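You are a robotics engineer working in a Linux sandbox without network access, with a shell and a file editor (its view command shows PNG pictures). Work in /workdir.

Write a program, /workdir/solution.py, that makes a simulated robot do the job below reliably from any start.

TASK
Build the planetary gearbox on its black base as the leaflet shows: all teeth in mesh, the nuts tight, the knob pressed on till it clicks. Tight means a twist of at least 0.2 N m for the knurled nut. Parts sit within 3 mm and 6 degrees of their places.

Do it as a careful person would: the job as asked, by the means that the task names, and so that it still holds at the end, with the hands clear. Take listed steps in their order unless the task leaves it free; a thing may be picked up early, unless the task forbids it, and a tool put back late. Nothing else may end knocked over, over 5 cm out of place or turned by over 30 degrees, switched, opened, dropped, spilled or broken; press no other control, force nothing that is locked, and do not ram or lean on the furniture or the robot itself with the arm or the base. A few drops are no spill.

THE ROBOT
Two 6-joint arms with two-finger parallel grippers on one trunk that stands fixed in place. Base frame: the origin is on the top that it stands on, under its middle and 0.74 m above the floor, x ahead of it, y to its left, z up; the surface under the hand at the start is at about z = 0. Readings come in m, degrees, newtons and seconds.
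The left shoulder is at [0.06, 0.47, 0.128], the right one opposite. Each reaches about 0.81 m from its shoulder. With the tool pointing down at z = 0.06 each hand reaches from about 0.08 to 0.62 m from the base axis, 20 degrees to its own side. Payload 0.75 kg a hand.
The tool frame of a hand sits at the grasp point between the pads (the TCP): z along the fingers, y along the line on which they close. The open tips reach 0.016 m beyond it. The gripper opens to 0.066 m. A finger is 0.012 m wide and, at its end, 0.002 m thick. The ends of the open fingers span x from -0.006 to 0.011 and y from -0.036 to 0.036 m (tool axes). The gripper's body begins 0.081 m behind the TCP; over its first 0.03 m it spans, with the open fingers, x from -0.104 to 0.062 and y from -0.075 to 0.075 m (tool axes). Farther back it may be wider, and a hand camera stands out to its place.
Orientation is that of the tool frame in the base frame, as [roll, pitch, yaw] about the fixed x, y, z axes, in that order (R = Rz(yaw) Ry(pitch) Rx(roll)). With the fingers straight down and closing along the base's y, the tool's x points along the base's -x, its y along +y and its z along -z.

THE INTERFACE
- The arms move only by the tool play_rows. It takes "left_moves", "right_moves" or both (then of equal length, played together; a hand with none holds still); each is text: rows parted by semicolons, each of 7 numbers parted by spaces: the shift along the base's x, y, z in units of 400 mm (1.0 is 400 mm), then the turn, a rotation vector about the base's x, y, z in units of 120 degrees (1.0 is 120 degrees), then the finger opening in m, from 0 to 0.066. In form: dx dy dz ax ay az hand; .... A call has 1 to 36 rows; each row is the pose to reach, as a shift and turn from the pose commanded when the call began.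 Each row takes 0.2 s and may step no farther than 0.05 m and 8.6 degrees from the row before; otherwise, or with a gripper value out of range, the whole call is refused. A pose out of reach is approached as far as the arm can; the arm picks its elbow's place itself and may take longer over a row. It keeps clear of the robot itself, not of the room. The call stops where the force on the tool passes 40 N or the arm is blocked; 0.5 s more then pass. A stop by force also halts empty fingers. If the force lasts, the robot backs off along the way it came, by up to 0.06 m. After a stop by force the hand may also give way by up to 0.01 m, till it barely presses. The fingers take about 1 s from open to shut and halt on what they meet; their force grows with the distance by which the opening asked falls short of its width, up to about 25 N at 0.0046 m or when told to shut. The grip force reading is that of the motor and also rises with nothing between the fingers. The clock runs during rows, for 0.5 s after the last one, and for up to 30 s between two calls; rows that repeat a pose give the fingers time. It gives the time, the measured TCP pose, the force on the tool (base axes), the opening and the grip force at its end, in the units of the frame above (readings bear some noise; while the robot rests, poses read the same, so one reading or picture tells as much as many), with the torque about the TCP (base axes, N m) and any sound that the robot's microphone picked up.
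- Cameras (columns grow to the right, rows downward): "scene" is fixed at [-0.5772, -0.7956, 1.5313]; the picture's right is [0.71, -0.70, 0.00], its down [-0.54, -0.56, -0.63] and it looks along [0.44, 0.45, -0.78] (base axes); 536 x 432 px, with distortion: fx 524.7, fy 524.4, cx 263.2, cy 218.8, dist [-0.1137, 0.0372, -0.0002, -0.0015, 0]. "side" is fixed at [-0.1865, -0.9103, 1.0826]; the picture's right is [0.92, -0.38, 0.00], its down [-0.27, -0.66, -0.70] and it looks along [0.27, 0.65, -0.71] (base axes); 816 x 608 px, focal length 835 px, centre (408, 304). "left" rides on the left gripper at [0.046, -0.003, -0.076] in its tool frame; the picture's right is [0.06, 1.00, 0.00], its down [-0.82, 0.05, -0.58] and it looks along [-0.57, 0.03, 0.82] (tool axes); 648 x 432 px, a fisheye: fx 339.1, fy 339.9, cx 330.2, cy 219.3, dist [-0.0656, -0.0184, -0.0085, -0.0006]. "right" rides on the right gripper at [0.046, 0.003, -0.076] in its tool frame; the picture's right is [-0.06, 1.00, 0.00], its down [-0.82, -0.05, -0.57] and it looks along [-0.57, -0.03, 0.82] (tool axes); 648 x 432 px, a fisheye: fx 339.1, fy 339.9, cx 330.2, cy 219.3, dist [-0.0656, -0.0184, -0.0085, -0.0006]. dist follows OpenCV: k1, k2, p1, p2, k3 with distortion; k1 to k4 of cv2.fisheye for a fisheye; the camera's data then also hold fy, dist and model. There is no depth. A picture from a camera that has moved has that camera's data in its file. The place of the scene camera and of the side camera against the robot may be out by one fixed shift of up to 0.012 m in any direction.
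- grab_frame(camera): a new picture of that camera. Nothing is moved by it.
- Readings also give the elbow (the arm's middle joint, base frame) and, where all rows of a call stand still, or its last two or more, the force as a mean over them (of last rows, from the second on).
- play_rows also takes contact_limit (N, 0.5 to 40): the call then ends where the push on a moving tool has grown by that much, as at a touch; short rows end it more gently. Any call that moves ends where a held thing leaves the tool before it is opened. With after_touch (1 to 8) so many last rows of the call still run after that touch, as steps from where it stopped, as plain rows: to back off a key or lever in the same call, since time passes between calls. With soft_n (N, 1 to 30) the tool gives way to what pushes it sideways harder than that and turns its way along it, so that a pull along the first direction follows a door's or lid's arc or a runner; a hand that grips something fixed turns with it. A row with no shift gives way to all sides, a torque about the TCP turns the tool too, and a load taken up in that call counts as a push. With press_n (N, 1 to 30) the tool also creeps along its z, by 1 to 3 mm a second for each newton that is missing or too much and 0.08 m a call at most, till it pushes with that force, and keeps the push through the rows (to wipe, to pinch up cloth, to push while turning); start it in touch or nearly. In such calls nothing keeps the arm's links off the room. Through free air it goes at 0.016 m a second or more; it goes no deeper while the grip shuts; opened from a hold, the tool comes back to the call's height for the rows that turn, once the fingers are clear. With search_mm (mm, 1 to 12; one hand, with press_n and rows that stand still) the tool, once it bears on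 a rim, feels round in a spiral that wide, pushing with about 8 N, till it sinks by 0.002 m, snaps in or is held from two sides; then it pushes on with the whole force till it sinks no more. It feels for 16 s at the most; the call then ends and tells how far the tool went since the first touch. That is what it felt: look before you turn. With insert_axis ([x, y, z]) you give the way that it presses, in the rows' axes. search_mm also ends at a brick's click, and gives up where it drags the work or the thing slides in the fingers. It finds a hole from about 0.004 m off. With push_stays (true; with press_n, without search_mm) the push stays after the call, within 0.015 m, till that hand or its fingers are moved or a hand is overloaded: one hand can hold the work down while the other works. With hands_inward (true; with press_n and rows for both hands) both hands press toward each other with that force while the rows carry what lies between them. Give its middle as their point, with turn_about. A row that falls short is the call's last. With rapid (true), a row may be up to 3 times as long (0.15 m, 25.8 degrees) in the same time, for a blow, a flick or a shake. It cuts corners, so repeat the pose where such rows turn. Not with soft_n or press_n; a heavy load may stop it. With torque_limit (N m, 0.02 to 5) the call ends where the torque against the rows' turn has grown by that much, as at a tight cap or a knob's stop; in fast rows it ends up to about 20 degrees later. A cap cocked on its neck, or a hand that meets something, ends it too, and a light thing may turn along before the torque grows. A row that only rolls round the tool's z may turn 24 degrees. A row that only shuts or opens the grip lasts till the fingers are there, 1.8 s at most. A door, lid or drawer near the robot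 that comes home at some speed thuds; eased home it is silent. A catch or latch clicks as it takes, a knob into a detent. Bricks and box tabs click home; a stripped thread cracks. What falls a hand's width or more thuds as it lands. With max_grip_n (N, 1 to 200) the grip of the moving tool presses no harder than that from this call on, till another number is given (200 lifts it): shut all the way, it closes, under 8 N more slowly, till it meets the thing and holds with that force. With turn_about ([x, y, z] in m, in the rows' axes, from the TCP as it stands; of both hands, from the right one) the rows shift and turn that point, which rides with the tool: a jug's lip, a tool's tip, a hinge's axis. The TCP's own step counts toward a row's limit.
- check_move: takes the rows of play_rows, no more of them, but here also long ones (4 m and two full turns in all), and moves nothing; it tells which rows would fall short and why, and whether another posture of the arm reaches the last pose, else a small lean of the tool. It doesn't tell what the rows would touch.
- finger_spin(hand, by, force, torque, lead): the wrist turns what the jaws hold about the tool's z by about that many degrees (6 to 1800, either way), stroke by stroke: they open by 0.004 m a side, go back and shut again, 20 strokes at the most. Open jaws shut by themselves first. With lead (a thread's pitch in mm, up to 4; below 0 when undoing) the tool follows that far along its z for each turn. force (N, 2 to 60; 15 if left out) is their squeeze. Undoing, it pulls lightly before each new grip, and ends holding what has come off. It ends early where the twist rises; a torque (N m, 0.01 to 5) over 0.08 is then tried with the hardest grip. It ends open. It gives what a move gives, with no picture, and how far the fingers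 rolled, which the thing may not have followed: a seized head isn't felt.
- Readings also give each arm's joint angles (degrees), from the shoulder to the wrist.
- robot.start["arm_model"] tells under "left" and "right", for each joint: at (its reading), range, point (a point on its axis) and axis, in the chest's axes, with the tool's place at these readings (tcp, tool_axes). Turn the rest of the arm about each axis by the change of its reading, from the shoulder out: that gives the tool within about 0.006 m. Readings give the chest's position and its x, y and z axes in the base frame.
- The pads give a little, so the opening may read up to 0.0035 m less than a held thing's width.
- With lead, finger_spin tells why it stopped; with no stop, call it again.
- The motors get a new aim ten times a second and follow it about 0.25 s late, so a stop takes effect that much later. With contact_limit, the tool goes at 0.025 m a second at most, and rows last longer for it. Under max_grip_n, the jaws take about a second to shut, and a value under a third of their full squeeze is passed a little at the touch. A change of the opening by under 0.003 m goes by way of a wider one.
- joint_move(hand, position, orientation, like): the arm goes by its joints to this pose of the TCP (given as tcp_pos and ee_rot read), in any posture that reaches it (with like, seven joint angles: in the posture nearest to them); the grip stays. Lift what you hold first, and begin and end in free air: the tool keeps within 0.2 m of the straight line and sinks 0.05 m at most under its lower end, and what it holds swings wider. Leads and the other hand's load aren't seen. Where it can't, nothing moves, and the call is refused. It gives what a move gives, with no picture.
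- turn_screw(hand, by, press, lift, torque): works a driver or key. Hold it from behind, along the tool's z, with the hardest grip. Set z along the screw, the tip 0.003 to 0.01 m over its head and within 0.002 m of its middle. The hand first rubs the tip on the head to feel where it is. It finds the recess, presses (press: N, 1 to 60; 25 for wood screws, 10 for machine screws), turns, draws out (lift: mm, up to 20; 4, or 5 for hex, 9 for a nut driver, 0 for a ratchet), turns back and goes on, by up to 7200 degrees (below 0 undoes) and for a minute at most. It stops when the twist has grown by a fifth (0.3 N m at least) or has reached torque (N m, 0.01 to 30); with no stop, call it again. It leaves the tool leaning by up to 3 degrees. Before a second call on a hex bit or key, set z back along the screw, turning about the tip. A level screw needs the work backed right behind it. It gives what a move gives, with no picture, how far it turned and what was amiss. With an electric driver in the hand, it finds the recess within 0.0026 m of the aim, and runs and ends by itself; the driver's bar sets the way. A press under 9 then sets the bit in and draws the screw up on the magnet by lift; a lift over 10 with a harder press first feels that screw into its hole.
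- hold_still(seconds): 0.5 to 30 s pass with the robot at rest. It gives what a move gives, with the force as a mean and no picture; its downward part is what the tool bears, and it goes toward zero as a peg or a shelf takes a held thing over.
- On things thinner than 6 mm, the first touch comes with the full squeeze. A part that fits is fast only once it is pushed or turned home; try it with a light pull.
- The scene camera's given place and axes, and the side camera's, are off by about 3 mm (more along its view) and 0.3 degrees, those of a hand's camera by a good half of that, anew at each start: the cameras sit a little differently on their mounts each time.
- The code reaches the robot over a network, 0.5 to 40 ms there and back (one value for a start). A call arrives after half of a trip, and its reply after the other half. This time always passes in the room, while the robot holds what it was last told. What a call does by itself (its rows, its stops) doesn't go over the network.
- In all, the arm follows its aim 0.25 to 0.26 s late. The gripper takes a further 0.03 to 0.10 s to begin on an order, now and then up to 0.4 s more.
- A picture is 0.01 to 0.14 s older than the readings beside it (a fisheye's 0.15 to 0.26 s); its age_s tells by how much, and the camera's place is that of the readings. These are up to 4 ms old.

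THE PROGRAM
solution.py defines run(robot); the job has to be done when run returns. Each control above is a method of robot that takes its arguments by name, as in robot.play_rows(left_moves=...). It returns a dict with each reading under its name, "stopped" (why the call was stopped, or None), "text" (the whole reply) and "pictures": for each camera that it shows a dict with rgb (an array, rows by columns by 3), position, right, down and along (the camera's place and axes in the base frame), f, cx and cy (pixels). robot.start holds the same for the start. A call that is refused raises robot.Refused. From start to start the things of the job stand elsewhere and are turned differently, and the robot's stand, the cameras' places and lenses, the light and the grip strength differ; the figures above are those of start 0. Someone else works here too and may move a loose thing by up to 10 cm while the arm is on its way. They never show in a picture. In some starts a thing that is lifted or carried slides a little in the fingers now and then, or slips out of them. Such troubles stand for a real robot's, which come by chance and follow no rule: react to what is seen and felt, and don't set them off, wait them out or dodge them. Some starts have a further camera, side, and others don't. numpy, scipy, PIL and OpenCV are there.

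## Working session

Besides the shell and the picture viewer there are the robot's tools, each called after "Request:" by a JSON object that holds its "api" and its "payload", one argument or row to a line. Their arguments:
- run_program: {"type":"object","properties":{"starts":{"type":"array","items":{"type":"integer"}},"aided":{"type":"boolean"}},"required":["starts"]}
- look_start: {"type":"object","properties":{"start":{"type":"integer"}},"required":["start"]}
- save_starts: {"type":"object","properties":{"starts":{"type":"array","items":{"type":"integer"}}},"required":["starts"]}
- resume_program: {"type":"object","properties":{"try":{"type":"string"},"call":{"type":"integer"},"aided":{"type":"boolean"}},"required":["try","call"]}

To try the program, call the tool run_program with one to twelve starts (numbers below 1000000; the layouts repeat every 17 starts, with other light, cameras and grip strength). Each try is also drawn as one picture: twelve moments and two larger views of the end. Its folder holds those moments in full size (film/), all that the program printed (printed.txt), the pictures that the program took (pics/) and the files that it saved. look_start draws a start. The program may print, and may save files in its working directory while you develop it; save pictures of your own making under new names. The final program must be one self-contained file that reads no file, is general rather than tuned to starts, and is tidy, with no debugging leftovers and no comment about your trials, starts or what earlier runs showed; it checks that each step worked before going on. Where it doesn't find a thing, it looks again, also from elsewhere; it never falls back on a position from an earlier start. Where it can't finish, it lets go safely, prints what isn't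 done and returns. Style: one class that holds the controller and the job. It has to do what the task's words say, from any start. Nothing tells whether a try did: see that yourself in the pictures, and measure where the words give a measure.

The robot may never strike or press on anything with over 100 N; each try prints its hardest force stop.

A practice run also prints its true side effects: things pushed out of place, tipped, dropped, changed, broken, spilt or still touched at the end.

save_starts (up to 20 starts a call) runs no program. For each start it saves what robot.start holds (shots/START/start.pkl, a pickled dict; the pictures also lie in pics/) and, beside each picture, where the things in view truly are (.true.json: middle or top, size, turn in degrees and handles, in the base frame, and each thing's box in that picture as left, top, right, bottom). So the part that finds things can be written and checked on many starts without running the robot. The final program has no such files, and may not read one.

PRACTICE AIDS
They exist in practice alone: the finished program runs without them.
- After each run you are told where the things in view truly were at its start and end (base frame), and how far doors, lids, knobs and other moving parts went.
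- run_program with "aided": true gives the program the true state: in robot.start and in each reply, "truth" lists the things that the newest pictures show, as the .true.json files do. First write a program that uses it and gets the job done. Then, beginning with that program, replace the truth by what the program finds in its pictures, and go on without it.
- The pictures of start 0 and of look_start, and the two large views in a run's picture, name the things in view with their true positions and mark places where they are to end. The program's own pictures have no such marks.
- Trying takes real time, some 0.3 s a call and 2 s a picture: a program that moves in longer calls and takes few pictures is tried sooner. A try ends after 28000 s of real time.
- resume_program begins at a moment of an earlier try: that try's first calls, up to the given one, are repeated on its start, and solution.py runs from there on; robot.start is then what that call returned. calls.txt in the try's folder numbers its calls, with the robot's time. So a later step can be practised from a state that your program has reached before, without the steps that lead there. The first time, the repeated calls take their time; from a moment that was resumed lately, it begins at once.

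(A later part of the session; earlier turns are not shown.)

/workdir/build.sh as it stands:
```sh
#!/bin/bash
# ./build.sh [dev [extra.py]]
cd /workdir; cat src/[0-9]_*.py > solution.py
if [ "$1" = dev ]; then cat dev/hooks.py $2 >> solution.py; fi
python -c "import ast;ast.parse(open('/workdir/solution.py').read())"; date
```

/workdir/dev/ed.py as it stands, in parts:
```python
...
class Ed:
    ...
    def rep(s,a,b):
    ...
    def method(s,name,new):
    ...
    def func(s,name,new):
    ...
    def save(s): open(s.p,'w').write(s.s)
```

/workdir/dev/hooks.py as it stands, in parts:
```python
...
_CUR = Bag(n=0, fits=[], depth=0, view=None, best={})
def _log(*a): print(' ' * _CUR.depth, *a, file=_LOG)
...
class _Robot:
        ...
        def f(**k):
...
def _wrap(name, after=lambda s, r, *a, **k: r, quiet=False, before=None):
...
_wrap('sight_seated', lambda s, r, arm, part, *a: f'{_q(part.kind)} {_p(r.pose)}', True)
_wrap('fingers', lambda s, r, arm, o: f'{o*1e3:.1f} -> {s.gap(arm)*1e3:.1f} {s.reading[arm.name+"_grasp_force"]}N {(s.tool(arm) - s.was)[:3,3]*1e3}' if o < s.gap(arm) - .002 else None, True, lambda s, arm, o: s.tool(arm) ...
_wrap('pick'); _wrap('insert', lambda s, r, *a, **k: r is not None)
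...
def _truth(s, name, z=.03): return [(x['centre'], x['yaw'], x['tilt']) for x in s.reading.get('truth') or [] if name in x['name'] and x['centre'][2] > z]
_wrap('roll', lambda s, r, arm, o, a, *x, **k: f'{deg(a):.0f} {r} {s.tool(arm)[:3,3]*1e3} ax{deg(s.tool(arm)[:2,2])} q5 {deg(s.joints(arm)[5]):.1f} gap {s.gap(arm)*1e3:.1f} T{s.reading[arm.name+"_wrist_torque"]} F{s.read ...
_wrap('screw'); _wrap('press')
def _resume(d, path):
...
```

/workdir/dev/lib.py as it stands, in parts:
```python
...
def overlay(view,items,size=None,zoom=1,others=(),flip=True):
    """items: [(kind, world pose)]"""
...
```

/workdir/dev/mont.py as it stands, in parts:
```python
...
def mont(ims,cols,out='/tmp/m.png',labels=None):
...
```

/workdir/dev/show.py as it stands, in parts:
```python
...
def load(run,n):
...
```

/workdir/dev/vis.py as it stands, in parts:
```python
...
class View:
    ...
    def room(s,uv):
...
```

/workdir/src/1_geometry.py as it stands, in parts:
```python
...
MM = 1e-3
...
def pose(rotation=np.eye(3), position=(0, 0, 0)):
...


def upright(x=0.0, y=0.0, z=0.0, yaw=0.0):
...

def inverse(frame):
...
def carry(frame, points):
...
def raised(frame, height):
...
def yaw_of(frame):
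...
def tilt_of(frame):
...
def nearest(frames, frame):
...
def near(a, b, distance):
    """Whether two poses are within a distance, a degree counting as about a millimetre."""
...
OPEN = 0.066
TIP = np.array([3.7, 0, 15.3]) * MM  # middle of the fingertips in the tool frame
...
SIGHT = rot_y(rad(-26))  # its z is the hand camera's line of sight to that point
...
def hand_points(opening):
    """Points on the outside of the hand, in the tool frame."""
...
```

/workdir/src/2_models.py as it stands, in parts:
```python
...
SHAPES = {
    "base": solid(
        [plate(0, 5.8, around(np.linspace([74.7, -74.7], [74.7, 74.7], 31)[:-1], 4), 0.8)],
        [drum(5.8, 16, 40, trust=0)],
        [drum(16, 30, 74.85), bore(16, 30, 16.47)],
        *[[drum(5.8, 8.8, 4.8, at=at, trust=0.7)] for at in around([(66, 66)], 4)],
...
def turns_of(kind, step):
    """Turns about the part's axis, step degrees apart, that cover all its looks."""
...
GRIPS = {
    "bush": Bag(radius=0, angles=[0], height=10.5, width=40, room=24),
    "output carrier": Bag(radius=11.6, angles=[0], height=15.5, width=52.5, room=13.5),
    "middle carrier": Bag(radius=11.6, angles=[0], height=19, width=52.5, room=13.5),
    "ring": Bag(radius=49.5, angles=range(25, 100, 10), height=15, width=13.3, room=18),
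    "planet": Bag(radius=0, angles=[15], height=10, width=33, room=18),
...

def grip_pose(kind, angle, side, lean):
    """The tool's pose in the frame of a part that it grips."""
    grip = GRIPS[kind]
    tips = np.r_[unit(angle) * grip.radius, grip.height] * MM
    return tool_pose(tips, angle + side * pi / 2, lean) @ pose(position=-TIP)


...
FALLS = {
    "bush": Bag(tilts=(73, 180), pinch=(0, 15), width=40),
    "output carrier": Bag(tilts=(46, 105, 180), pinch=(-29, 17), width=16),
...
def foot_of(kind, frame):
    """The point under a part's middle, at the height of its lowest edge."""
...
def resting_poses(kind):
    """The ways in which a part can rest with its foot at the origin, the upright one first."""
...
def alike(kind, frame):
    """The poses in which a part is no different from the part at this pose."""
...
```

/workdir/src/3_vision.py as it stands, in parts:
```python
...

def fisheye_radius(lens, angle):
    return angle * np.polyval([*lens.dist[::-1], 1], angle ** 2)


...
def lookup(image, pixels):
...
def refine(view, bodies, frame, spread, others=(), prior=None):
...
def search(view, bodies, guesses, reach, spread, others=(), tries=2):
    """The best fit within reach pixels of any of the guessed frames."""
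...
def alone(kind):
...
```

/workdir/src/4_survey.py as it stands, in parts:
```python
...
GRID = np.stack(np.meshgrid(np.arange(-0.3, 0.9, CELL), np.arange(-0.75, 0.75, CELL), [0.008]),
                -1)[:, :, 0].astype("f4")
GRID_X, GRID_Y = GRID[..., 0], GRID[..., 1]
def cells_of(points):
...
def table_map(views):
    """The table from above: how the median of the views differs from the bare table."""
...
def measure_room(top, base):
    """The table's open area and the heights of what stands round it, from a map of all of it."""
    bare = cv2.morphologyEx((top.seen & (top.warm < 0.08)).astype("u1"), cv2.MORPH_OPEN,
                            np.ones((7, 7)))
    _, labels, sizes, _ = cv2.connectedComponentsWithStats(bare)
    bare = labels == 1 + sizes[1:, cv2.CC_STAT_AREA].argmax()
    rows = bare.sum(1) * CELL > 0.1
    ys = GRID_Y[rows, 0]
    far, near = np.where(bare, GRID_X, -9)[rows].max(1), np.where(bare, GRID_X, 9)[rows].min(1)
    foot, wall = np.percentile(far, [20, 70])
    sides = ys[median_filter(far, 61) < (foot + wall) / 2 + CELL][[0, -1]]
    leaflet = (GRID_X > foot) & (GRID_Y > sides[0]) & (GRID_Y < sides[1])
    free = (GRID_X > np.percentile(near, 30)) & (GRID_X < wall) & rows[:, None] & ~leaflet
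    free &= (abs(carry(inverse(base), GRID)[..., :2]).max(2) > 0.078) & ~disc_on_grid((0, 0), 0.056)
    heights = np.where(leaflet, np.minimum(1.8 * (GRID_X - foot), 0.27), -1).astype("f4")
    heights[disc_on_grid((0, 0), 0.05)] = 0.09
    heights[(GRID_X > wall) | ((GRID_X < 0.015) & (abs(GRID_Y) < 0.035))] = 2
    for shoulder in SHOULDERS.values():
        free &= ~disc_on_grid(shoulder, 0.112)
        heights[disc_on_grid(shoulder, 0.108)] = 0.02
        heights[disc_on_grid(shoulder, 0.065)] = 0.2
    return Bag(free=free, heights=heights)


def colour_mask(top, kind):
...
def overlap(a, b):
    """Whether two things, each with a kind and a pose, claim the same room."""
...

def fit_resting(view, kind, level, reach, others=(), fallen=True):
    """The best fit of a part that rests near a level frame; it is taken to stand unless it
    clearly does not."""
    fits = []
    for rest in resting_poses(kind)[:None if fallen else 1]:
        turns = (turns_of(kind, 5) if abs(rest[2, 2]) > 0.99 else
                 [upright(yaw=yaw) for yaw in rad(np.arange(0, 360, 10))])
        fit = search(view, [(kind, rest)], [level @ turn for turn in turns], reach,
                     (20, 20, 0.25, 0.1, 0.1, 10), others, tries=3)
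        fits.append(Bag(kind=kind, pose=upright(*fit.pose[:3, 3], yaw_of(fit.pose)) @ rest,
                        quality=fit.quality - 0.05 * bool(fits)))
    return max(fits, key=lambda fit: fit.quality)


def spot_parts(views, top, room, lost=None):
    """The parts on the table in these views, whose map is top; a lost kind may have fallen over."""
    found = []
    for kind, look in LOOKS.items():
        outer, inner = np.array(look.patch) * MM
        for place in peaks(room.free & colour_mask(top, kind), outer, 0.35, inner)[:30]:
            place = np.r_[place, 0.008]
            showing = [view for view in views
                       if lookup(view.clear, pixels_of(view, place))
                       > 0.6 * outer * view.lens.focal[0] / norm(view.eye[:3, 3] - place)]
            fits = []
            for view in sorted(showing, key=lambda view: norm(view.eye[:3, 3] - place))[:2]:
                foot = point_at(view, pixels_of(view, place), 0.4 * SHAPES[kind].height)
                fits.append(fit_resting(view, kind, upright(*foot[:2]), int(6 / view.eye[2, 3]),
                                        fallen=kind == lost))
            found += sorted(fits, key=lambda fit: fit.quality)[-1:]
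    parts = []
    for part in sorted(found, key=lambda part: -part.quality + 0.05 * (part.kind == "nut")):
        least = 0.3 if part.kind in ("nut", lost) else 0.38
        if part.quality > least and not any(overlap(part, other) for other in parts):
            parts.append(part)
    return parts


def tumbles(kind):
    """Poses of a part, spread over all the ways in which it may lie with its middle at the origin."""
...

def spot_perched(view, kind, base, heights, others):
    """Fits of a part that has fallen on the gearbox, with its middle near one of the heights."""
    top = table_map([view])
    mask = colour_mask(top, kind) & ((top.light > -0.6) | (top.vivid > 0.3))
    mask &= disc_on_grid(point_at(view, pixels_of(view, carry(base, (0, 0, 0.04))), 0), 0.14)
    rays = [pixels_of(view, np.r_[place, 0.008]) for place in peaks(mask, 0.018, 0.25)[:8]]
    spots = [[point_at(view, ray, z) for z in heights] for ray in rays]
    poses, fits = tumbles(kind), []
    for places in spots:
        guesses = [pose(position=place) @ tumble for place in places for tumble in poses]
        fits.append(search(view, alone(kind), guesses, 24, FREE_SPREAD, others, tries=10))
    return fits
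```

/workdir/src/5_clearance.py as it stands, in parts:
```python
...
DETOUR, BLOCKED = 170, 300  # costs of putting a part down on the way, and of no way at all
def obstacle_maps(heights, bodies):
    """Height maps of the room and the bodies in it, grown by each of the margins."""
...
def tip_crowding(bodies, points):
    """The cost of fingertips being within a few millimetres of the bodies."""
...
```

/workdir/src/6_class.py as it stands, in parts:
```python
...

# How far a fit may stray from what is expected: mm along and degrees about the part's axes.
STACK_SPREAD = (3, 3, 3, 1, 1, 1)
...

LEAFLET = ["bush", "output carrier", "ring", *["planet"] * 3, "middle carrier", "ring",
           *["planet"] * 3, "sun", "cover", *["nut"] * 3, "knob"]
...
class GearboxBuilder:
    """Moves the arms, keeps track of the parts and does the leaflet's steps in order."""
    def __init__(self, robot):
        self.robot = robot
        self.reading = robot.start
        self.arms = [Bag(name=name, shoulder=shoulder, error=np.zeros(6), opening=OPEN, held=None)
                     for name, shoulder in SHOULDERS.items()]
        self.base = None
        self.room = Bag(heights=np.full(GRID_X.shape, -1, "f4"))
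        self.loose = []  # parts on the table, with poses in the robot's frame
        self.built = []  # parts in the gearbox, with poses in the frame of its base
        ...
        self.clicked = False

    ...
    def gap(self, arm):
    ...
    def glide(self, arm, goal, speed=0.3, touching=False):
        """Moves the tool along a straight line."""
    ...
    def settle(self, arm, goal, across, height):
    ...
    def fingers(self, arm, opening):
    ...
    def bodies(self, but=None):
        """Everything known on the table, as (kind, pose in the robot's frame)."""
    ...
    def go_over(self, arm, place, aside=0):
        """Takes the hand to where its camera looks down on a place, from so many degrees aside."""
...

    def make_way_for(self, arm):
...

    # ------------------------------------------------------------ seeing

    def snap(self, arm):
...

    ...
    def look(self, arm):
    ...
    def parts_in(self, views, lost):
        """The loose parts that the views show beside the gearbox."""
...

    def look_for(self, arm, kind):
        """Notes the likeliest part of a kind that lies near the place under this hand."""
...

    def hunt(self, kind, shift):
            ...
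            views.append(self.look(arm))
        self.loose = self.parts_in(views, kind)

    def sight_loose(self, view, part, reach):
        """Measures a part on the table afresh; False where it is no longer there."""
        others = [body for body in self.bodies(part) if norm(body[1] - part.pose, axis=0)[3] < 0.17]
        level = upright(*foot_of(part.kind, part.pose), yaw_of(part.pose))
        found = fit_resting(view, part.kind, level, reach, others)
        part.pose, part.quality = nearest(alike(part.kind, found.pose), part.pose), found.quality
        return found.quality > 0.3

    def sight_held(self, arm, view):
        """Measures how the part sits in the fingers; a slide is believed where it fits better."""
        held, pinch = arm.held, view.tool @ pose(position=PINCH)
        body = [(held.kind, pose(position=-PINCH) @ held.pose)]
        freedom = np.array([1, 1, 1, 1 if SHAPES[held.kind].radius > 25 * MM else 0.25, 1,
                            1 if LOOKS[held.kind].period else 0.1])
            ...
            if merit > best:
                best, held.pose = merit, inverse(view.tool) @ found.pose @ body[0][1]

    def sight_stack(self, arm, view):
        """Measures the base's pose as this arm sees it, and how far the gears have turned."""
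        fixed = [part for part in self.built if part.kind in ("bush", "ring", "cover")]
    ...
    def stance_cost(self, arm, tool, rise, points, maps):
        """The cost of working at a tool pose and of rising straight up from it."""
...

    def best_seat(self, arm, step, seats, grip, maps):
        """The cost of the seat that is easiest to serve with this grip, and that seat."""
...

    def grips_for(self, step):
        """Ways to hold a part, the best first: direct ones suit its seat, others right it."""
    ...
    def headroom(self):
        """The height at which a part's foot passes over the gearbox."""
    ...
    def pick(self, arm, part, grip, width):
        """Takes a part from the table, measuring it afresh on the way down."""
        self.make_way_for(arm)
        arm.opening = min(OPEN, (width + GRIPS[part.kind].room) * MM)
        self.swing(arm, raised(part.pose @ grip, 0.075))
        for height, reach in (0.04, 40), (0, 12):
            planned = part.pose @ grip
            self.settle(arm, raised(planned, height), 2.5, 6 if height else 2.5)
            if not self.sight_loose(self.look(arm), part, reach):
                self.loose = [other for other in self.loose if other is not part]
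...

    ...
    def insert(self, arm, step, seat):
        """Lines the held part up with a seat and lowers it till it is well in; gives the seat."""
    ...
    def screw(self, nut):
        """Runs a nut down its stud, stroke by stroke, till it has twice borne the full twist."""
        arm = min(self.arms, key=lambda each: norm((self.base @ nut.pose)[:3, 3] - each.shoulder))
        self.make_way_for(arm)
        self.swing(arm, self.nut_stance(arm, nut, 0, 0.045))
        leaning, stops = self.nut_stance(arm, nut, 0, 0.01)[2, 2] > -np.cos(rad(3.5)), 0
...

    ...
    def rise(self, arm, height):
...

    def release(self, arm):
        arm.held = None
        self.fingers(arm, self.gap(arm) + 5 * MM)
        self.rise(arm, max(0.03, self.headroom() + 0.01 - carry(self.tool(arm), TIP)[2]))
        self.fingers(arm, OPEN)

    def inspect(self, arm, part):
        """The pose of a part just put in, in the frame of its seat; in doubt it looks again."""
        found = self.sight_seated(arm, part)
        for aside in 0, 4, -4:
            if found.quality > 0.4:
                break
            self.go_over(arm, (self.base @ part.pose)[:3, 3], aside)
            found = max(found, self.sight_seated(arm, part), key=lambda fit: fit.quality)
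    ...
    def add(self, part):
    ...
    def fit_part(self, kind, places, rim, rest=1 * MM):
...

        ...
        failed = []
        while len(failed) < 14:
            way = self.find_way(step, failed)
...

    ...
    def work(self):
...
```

```bash
cd /workdir/dev && cat > t_flip2.py <<'E'
from show import *
import re
from collections import defaultdict
R=defaultdict(list)
for run in sorted(glob.glob('/workdir/runs/02[13]_*')+glob.glob('/workdir/runs/019_*')):
    for l in open(run+'/dev.txt'):
        m=re.search(r'=sight_loose #(\d+) q0.[3-9].*tilt0',l)
        if not m: continue
        n=int(m[1]); k,T,_=pickle.load(open(f'{run}/v/{n:03d}f.pkl','rb'))[0]
        if k not in ('bush','knob','output carrier','middle carrier'): continue
        d=load(run.split('/')[-1],n)
        q=[search(d.view,[(k,rest)],[upright(*foot_of(k,T),yaw_of(T))@t for t in turns_of(k,5)],20,(20,20,.25,.1,.1,10),tries=3).quality for rest in (resting_poses(k)[0],resting_poses(k)[-1])]
        R[k].append(q[1]-q[0])
for k,r in R.items(): print(k,len(r),np.percentile(r,[0,50,90,100]))
E
python t_flip2.py
```

```text
bush 36 [-0.55 -0.45 -0.4  -0.38]
output carrier 32 [-0.19 -0.1  -0.08 -0.06]
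middle carrier 30 [-0.39 -0.35 -0.32 -0.26]
knob 18 [-0.38 -0.3  -0.28 -0.26]
```

```bash
cd /workdir && python - <<'E'
import sys; sys.path.insert(0,'dev')
from ed import Ed
s=Ed('src/4_survey.py')
s.func('fit_resting','''
def fit_resting(view, kind, rests, level, reach, others=()):
    """The best fit of a part in one of these resting poses near a level frame.

    A pose on its side has more ways to fit by chance, so it has to fit clearly better.
    """
    fits = []
    for rest in rests:
        on_side = abs(rest[2, 2]) < 0.99
        turns = ([upright(yaw=yaw) for yaw in rad(np.arange(0, 360, 10))] if on_side
                 else turns_of(kind, 5))
        fit = search(view, [(kind, rest)], [level @ turn for turn in turns], reach, RESTING_SPREAD,
                     others, tries=3)
        fits.append(Bag(kind=kind, pose=upright(*fit.pose[:3, 3], yaw_of(fit.pose)) @ rest,
                        quality=fit.quality - 0.05 * on_side, perched=False))
    return max(fits, key=lambda fit: fit.quality)
''')
s.rep('''                fits.append(fit_resting(view, kind, upright(*foot[:2]), int(6 / view.eye[2, 3]),
                                        fallen=kind == lost))
''','''                fits.append(fit_resting(view, kind, resting_poses(kind)[:None if kind == lost else 1],
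                                        upright(*foot[:2]), int(6 / view.eye[2, 3])))
''')
s.rep('free = (GRID_X > np.percentile(near, 30)) & (GRID_X < wall)','free = (GRID_X > max(-0.08, np.percentile(near, 30))) & (GRID_X < wall)')
s.func('spot_perched','''
def spot_perched(view, kind, base, ceiling, others):
    """The likeliest fits of a part that has fallen on the gearbox, whose parts are the others."""
    top, eye, radius = table_map([view]), view.eye[:3, 3], SHAPES[kind].radius
    mask = colour_mask(top, kind) & ((top.light > -0.6) | (top.vivid > 0.3))
    steps = 1.5 * radius * np.arange(-6, 7)
    patch = np.array([*product(steps / 12, steps / 12, [0])])
    poses, fits = tumbles(kind), []
    for place in carry(base, [*product(steps, steps, np.arange(ceiling, 0.01, -0.025))]):
        shadow = eye + (place + patch - eye) * (eye[2] - GRID[0, 0, 2]) / (eye[2] - place[2])
        if (norm(place[:2] - base[:2, 3]) < 0.11
                and lookup(mask, cells_of(shadow)).mean() > (0.3 if radius < 0.025 else 0.1)):
            reach = int(0.9 * radius * view.lens.focal[0] / norm(eye - place))
            fits.append(search(view, alone(kind), [pose(position=place) @ each for each in poses],
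                               reach, FREE_SPREAD, others, tries=4))
    return sorted(fits, key=lambda fit: -stray_merit(kind, fit, others))[:6]


def stray_merit(kind, fit, others):
    """How well a fit shows a part that is none of the others; few visible edges count for little."""
    known = any(norm(middle_of(kind, fit.pose) - middle_of(*other)) < 0.012
                for other in others if other[0] == kind)
    return 0.0 if known else fit.quality * fit.support / (fit.support + 30)
''')
m=Ed('src/2_models.py')
m.func('foot_of','''
def middle_of(kind, frame):
    return carry(frame, (0, 0, SHAPES[kind].height / 2))


def foot_of(kind, frame):
    """The point under a part's middle, at the height of its lowest edge."""
    return np.r_[middle_of(kind, frame)[:2], carry(frame, SHAPES[kind].point)[:, 2].min()]
''')
m.rep('pinch=(0, 15), width=40','pinch=(0, 13), width=32')
c=Ed('src/6_class.py')
a=c.s.index('# How far a fit may stray'); b=c.s.index('LEAFLET =')
block=c.s[a:b]; c.s=c.s[:a]+c.s[b:]; c.save()
v=Ed('src/3_vision.py')
v.rep('def fisheye_radius(',block.replace('FREE_SPREAD','RESTING_SPREAD = (20, 20, 0.25, 0.1, 0.1, 10)\nFREE_SPREAD')+'\ndef fisheye_radius(')
c.rep('''    # ------------------------------------------------------------ seeing
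''','''    def arm_for(self, place):
        """The arm nearest to a place, with the other one out of its way."""
        arm = min(self.arms, key=lambda each: norm(place - each.shoulder))
        self.make_way_for(arm)
        return arm

    # ------------------------------------------------------------ seeing
''')
c.rep('''        arm = min(self.arms, key=lambda each: norm((self.base @ nut.pose)[:3, 3] - each.shoulder))
        self.make_way_for(arm)
''','''        arm = self.arm_for((self.base @ nut.pose)[:3, 3])
''')
c.method('look_for','''
    def is_missing(self, kind):
        return sum(part.kind == kind for part in self.loose + self.built) < LEAFLET.count(kind)

    def look_for(self, arm, kind):
        """Notes a part of a kind that lies near the place under this hand, or on the gearbox."""
        place = self.tool(arm)[:2, 3]
        self.go_over(arm, place)
        self.loose += [part for part in self.parts_in([self.look(arm)], kind)
                       if part.kind == kind and norm(part.pose[:2, 3] - place) < 0.15
                       and not any(overlap(part, known) for known in self.loose)][:1]
        if self.is_missing(kind):
            self.look_on_gearbox(kind)

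    def look_on_gearbox(self, kind):
        """Notes a part that has fallen on the gearbox, where two views agree on it."""
        arm, views = self.arm_for(self.base[:3, 3]), []
        for aside in 7, -7, 0:
            self.go_over(arm, self.base[:3, 3], aside)
            views.insert(0, view := self.look(arm))
            self.sight_stack(arm, view)
            view.eye = self.base @ inverse(arm.base) @ view.eye
        others = self.bodies()
        for view in views:
            agreed = [sorted((refine(each, alone(kind), fit.pose, FREE_SPREAD, others) for each in views),
                             key=lambda fit: stray_merit(kind, fit, others))[1]
                      for fit in spot_perched(view, kind, self.base, self.headroom(), others)]
            best = max(agreed, key=lambda fit: stray_merit(kind, fit, others), default=None)
            if best and stray_merit(kind, best, others) > 0.33:
                self.loose.append(Bag(kind=kind, pose=best.pose, quality=best.quality, perched=True))
                return
''')
c.rep('''        self.loose = self.parts_in(views, kind)
''','''        self.loose = self.parts_in(views, kind)
        if self.is_missing(kind):
            self.look_on_gearbox(kind)
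''')
c.method('sight_loose','''
    def sight_loose(self, view, part, reach):
        """Measures a loose part afresh; False where it is no longer there."""
        others = [body for body in self.bodies(part) if norm(body[1] - part.pose, axis=0)[3] < 0.17]
        if part.perched:
            found = search(view, alone(part.kind), [raised(part.pose, z * MM) for z in (-6, -3, 0, 3)],
                           reach // 2, FREE_SPREAD, others)
        else:
            level = upright(*foot_of(part.kind, part.pose), yaw_of(part.pose))
            found = fit_resting(view, part.kind, resting_poses(part.kind), level, reach, others)
        part.pose, part.quality = nearest(alike(part.kind, found.pose), part.pose), found.quality
        return found.quality > 0.3
''')
c.method('best_seat','''
    def gearbox_cost(self, arm, tool, rise, opening, maps):
        """The cost of a stance with the fingertips among the parts of the gearbox."""
        points = hand_points(opening)
        tips = points[:, 2] > -0.01
        cost = self.stance_cost(arm, tool, rise, points[~tips], maps)
        return cost + (cost < BLOCKED and tip_crowding(self.bodies()[:1 + len(self.built)],
                                                       carry(tool, points[tips])))

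    def best_seat(self, arm, step, seats, grip, maps):
        """The cost of the seat that is easiest to serve with this grip, and that seat."""
        costs = [self.gearbox_cost(arm, raised(self.base @ seat @ grip, step.rest - 1.5 * MM),
                                   self.headroom() - seat[2, 3], (GRIPS[step.kind].width + 4) * MM, maps)
                 for seat in seats]
        return min(costs), seats[np.argmin(costs)]
''')
c.method('plan','''
    def taking_cost(self, option, part, tool, maps):
        """The cost of taking hold of a loose part at a tool pose, which the camera should see."""
        opening = opening_for(part, option.width)
        if part.perched:
            cost = self.gearbox_cost(option.arm, tool, 0.06, opening, maps) - option.cost / 2
        else:
            cost = self.stance_cost(option.arm, tool, 0.06, hand_points(opening), maps)
        return (cost + option.cost + 100 * max(0, 0.64 + tool[2, :3] @ SIGHT[:, 2])
                + 30 * abs(tool[2, 1]) + 500 * max(0, 0.42 - part.quality))

    def plan(self, step, failed):
        """The easiest way to take a part toward its seat, unlike the ways that failed, or None.

        A part that lies on the gearbox comes first.
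        """
        best, options = Bag(cost=np.inf), self.grips_for(step)
        parts = [part for part in self.loose if part.kind == step.kind]
        for part in [part for part in parts if part.perched] or parts:
            maps = obstacle_maps(self.room.heights, self.bodies(part))
            for option in options:
                if option.cost / (1 + part.perched) > best.cost or not (
                        part.perched or option.fallen == (tilt_of(part.pose) > 0.1)):
                    continue
                for start, shy in product(alike(step.kind, part.pose), (0, 3, 5)[:1 + 2 * option.fallen]):
                    tool = raised(start @ option.grip, shy * MM)
                    if tool[2, 2] > -0.6 or abs(tool[2, 1]) > 0.3:
                        continue
                    cost = (self.taking_cost(option, part, tool, maps) + shy ** 2
                            + 40 * sum(near(way.tool, tool, 0.02) for way in failed))
                    if cost < best.cost:
                        best = Bag(**{**vars(option), "cost": cost, "grip": inverse(start) @ tool},
                                   part=part, tool=tool)
        if best.cost > BLOCKED:
            return None
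        best.part.pose = best.tool @ inverse(best.grip)
        return best
''')
c.rep('arm.opening = min(OPEN, (width + GRIPS[part.kind].room) * MM)','arm.opening = opening_for(part, width)')
c.rep('''        for height, reach in (0.04, 40), (0, 12):
            planned = part.pose @ grip
            self.settle(arm, raised(planned, height), 2.5, 6 if height else 2.5)
''','''        for height, reach, leeway in (0.04, 40, 6), (0.025 * part.perched, 12, 2.5):
            planned = part.pose @ grip
            self.settle(arm, raised(planned, height), 2.5, leeway)
''')
c.rep('"""Takes a part from the table, measuring','"""Takes up a loose part, measuring')
c.rep('self.loose = []  # parts on the table,','self.loose = []  # parts still to be fitted,')
m.rep('''def grip_pose(''','''def opening_for(part, width):
    """How far the fingers open to take a loose part; on the gearbox there is little room."""
    return min(OPEN, (width + (9 if part.perched else GRIPS[part.kind].room)) * MM)


def grip_pose(''')
c.method('release','''
    def release(self, arm):
        """Lets go and rises clear. Fingers whose backs bear on the ring would lift it along."""
        arm.held, wide = None, min(OPEN, self.gap(arm) + 5 * MM)
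        for _ in range(4):
            self.fingers(arm, wide)
            if self.gap(arm) > wide - MM:
                break
            self.fingers(arm, self.gap(arm) - 0.2 * MM)
            self.rise(arm, 3 * MM)
        self.rise(arm, max(0.03, self.headroom() + 0.01 - carry(self.tool(arm), TIP)[2]))
        self.fingers(arm, OPEN)
''')
c.rep('''                best, held.pose = merit, inverse(view.tool) @ found.pose @ body[0][1]
''','''                best, held.pose = merit, inverse(view.tool) @ found.pose @ body[0][1]
        if tilt_of(held.pose) > 2 and carry(inverse(held.pose), TIP)[2] > SHAPES[held.kind].height - 3 * MM:
            raise InterruptedError(f"the {held.kind} is held by its very edge")
''')
E
grep -n "def sight_held" -A24 src/6_class.py | tail -8
```

```text
359-                best, held.pose = merit, inverse(view.tool) @ found.pose @ body[0][1]
360-        if tilt_of(held.pose) > 2 and carry(inverse(held.pose), TIP)[2] > SHAPES[held.kind].height - 3 * MM:
361-            raise InterruptedError(f"the {held.kind} is held by its very edge")
362-
363-    def sight_stack(self, arm, view):
364-        """Measures the base's pose as this arm sees it, and how far the gears have turned."""
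365-        fixed = [part for part in self.built if part.kind in ("bush", "ring", "cover")]
366-        found = search(view, alone("base") + [(part.kind, part.pose) for part in fixed],
```

```bash
cd /workdir && python - <<'E'
import sys; sys.path.insert(0,'dev')
from ed import Ed
c=Ed('src/6_class.py')
c.rep('''        if tilt_of(held.pose) > 2 and carry(inverse(held.pose), TIP)[2] > SHAPES[held.kind].height - 3 * MM:
            raise InterruptedError(f"the {held.kind} is held by its very edge")
''','')
c.method('best_seat','''
    def best_seat(self, arm, step, seats, grip, maps):
        """The cost of the seat that is easiest to serve with this grip, and that seat.

        A part that is held by its very edge serves none: it would tip out at the first touch.
        """
        costs = [self.gearbox_cost(arm, raised(self.base @ seat @ grip, step.rest - 1.5 * MM),
                                   self.headroom() - seat[2, 3], (GRIPS[step.kind].width + 4) * MM, maps)
                 for seat in seats]
        by_edge = carry(grip, TIP)[2] > SHAPES[step.kind].height - 3 * MM
        return min(costs) + 3 * BLOCKED * by_edge, seats[np.argmin(costs)]
''')
E
cat > dev/t_perch.py <<'E'
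from show import *
def builder(run,d):
    b=GearboxBuilder.__new__(GearboxBuilder); vars(b).update(pickle.load(open(sorted(glob.glob(f'/workdir/runs/{run}/v/state*'))[0],'rb')))
    b.built,b.rotor,b.loose=d.built,d.rotor,d.loose
    for p in b.loose: p.perched=getattr(p,'perched',False)
    return b
def perch(run,ns,kind):
    ds=[load(run,n) for n in ns]; b=builder(run,ds[0]); it=iter(ds); t=time.time()
    b.arm_for=lambda p: ds[0].arm; b.go_over=lambda *a:0; b.look=lambda arm: next(it).view
    n=len(b.loose); b.look_on_gearbox(kind); out=b.loose[n:]
    print(run,ns,kind,'%.0fs'%(time.time()-t),[('q%.2f'%p.quality,middle_of(kind,inverse(b.base)@p.pose)*1e3,deg(tilt_of(p.pose)).round()) for p in out])
    if out:
        t=time.time(); w=b.plan(Bag(kind=kind,rim=0,rest=0,seats=lambda: alike(kind,upright(z=.1))),[])
        print('   plan %.0fs'%(time.time()-t),w and (w.arm.name,round(w.cost),w.direct,w.fallen,w.tool[2,:3],carry(w.grip,TIP)*1e3))
    return overlay(ds[-1].view,[(kind,p.pose) for p in out],zoom=.8)
if __name__=='__main__':
    mont([perch('023_start15',(41,42,43),'planet'),perch('023_start34',(33,34,35),'planet'),perch('023_start38',(62,63,64),'ring')],3)
E
cd dev && python t_perch.py
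```

```text
023_start15 (41, 42, 43) planet 20s [('q0.73', array([ 7.34, 26.2 , 58.85]), np.float64(49.0))]
   plan 0s ('left', 14, False, True, array([-0.04,  0.26, -0.96]), array([-2.73,  0.73,  6.17]))
023_start34 (33, 34, 35) planet 17s [('q0.58', array([ 22.82, -12.22,  53.36]), np.float64(55.0))]
   plan 1s ('right', 34, False, True, array([-0.09, -0.01, -1.  ]), array([ 0.99, -0.3 ,  9.29]))
023_start38 (62, 63, 64) ring 49s [('q0.62', array([ -3.09,  -1.2 , 105.68]), np.float64(8.0))]
   plan 0s ('right', 3, np.True_, False, array([ 0.13, -0.  , -0.99]), array([-4.31, 49.31, 15.  ]))
```

```bash
cd /workdir && python - <<'E'
import pickle
for s in range(17):
    d=pickle.load(open(f'shots/{s}/start.pkl','rb')); print(s,d['left_tcp_pos'],d['right_tcp_pos'],end=' | ')
    import json,glob
    print({tuple(t['centre']) for f in glob.glob(f'shots/{s}/pics/*.true.json') for t in json.load(open(f))['things'] if 'base' in t['name']})
E
for f in runs/02[13]*/dev.txt; do echo $f $(grep -m1 =get_bearings $f | cut -c1-50); done
```

```text
0 [0.3433, 0.2999, 0.2552] [0.2902, -0.0171, 0.2532] | set()
1 [0.3831, 0.3016, 0.255] [0.2874, -0.0419, 0.2849] | set()
2 [0.3198, 0.1531, 0.2543] [0.3458, -0.0774, 0.253] | set()
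3 [0.3071, 0.1769, 0.3044] [0.3426, -0.0896, 0.253] | set()
4 [0.3132, 0.1655, 0.2541] [0.334, -0.1192, 0.2536] | set()
5 [0.3239, 0.1441, 0.254] [0.329, -0.1314, 0.2547] | set()
6 [0.3059, 0.1782, 0.2548] [0.3437, -0.086, 0.253] | set()
7 [0.308, 0.1749, 0.2546] [0.3465, -0.0733, 0.2529] | set()
8 [0.2742, 0.095, 0.2874] [0.3284, -0.1325, 0.2542] | set()
9 [0.3348, 0.1155, 0.2536] [0.3118, -0.1681, 0.2547] | set()
10 [0.3259, 0.1398, 0.2544] [0.3128, -0.1674, 0.2843] | set()
11 [0.3256, 0.1398, 0.2547] [0.3265, -0.1375, 0.2538] | set()
12 [0.309, 0.1729, 0.2549] [0.3464, -0.0742, 0.2524] | set()
13 [0.3282, 0.1347, 0.2534] [0.3402, -0.1002, 0.2538] | set()
14 [0.3164, 0.1602, 0.2543] [0.3283, -0.1326, 0.2536] | set()
15 [0.3732, 0.3507, 0.2554] [0.2896, -0.0333, 0.2782] | set()
16 [0.3454, 0.2369, 0.2551] [0.3477, -0.0682, 0.2552] | set()
runs/021_start1/dev.txt =get_bearings[54] ('[347.0 52.9 0.0]r[0.0 0.0 0.3
runs/021_start11/dev.txt =get_bearings[57] ('[240.0 -46.9 0.0]r[0.0 0.0 0.
runs/021_start15/dev.txt =get_bearings[54] ('[340.9 50.2 0.0]r[0.0 0.0 0.2
runs/021_start16/dev.txt =get_bearings[57] ('[356.9 -44.4 0.0]r[0.0 0.0 0.
runs/021_start18/dev.txt =get_bearings[54] ('[346.7 52.6 0.0]r[0.0 0.0 0.3
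runs/021_start23/dev.txt =get_bearings[54] ('[342.8 -3.0 0.0]r[0.0 0.0 -0.
runs/021_start6/dev.txt =get_bearings[54] ('[342.1 -3.7 0.0]r[0.0 0.0 -0.
runs/021_start9/dev.txt =get_bearings[54] ('[344.8 -50.2 0.0]r[0.0 0.0 0.
runs/023_start1/dev.txt =get_bearings[54] ('[346.5 52.6 0.0]r[0.0 0.0 0.2
runs/023_start15/dev.txt =get_bearings[54] ('[341.1 50.1 0.0]r[0.0 0.0 0.1
runs/023_start34/dev.txt =get_bearings[57] ('[201.7 -53.3 0.0]r[0.0 0.0 -1
runs/023_start36/dev.txt =get_bearings[54] ('[351.4 -48.6 0.0]r[0.0 0.0 -0
runs/023_start38/dev.txt =get_bearings[54] ('[349.0 -49.8 0.0]r[0.0 0.0 -0
runs/023_start41/dev.txt =get_bearings[54] ('[343.4 -42.6 0.0]r[0.0 0.0 0.
runs/023_start44/dev.txt =get_bearings[54] ('[305.1 -46.3 0.0]r[0.0 0.0 1.
runs/023_start6/dev.txt =get_bearings[54] ('[341.4 -3.1 0.0]r[0.0 0.0 -0.
```

```bash
cd /workdir && cat > dev/x_drop.py <<'E'


_LEFT = {0:(.3433,.2999),1:(.3831,.3016),2:(.3198,.1531),3:(.3071,.1769),4:(.3132,.1655),5:(.3239,.1441),6:(.3059,.1782),7:(.308,.1749),8:(.2742,.095),9:(.3348,.1155),10:(.3259,.1398),11:(.3256,.1398),12:(.309,.1729),13:(.3282,.1347),14:(.3164,.1602),15:(.3732,.3507),16:(.3454,.2369)}
_WIN = {2:(0,6),3:(0,6),4:(3,9),5:(6,11),7:(8,13),8:(11,17),13:(11,17),14:(13,17)}
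def _short(d, kind): return ' '.join('%s y%.0f t%.0f' % ([round(1e3*c) for c in x[0]], x[1], x[2]) for x in _truth(d, kind.split()[0], .012))
def _main(d):
    me = min(_WIN, key=lambda s: norm(np.array(_LEFT[s]) - d.reading['left_tcp_pos'][:2]))
    lo, hi = _WIN[me]; rng = np.random.default_rng(); done = set()
    insert, fit_part = d.insert, d.fit_part
    def dropping(arm, step, seat):
        n = len(d.built)
        if lo <= n < hi and n not in done:
            done.add(n)
            view = d.look(arm); d.sight_held(arm, view); d.sight_stack(arm, view)
            z = rng.uniform(step.rim + .004, d.headroom()); off = rng.normal(0, 2.5 * MM, 2)
            d.glide(arm, upright(*off, z - seat[2, 3]) @ arm.base @ seat @ inverse(arm.held.pose))
            _log('DROP', step.kind, '%.0f' % ((z - step.rim) * 1e3), off * 1e3)
            o = arm.opening; d.fingers(arm, d.gap(arm) + 12 * MM); d.rise(arm, .035); d.fingers(arm, o)
        return insert(arm, step, seat)
    def fitting(*a, **k):
        if len(d.built) >= hi: raise RuntimeError('window done')
        return fit_part(*a, **k)
    d.insert, d.fit_part = dropping, fitting
    d.work()
E
python - <<'E'
import sys; sys.path.insert(0,'dev')
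from ed import Ed
h=Ed('dev/hooks.py')
h.rep("_wrap('screw')","_wrap('look_on_gearbox', lambda s, r, kind: (f'#{_CUR.n}', [f'q{p.quality:.2f} {middle_of(kind, p.pose)*1e3} t{deg(tilt_of(p.pose)):.0f}' for p in s.loose if p.perched], _truth(s, kind.split()[0], .012)))\n_wrap('screw')")
h.rep("if o < s.gap(arm) - .002 else None","if abs(min(o, OPEN) - s.gap(arm)) > .001 else None")
E
sed -i 's/while len(failed) < 14/while len(failed) < 14/' src/6_class.py; ./build.sh dev dev/x_drop.py; sed -i 's/while len(failed) < 14/while len(failed) < 7/' solution.py
```

```text
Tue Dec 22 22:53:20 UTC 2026
```

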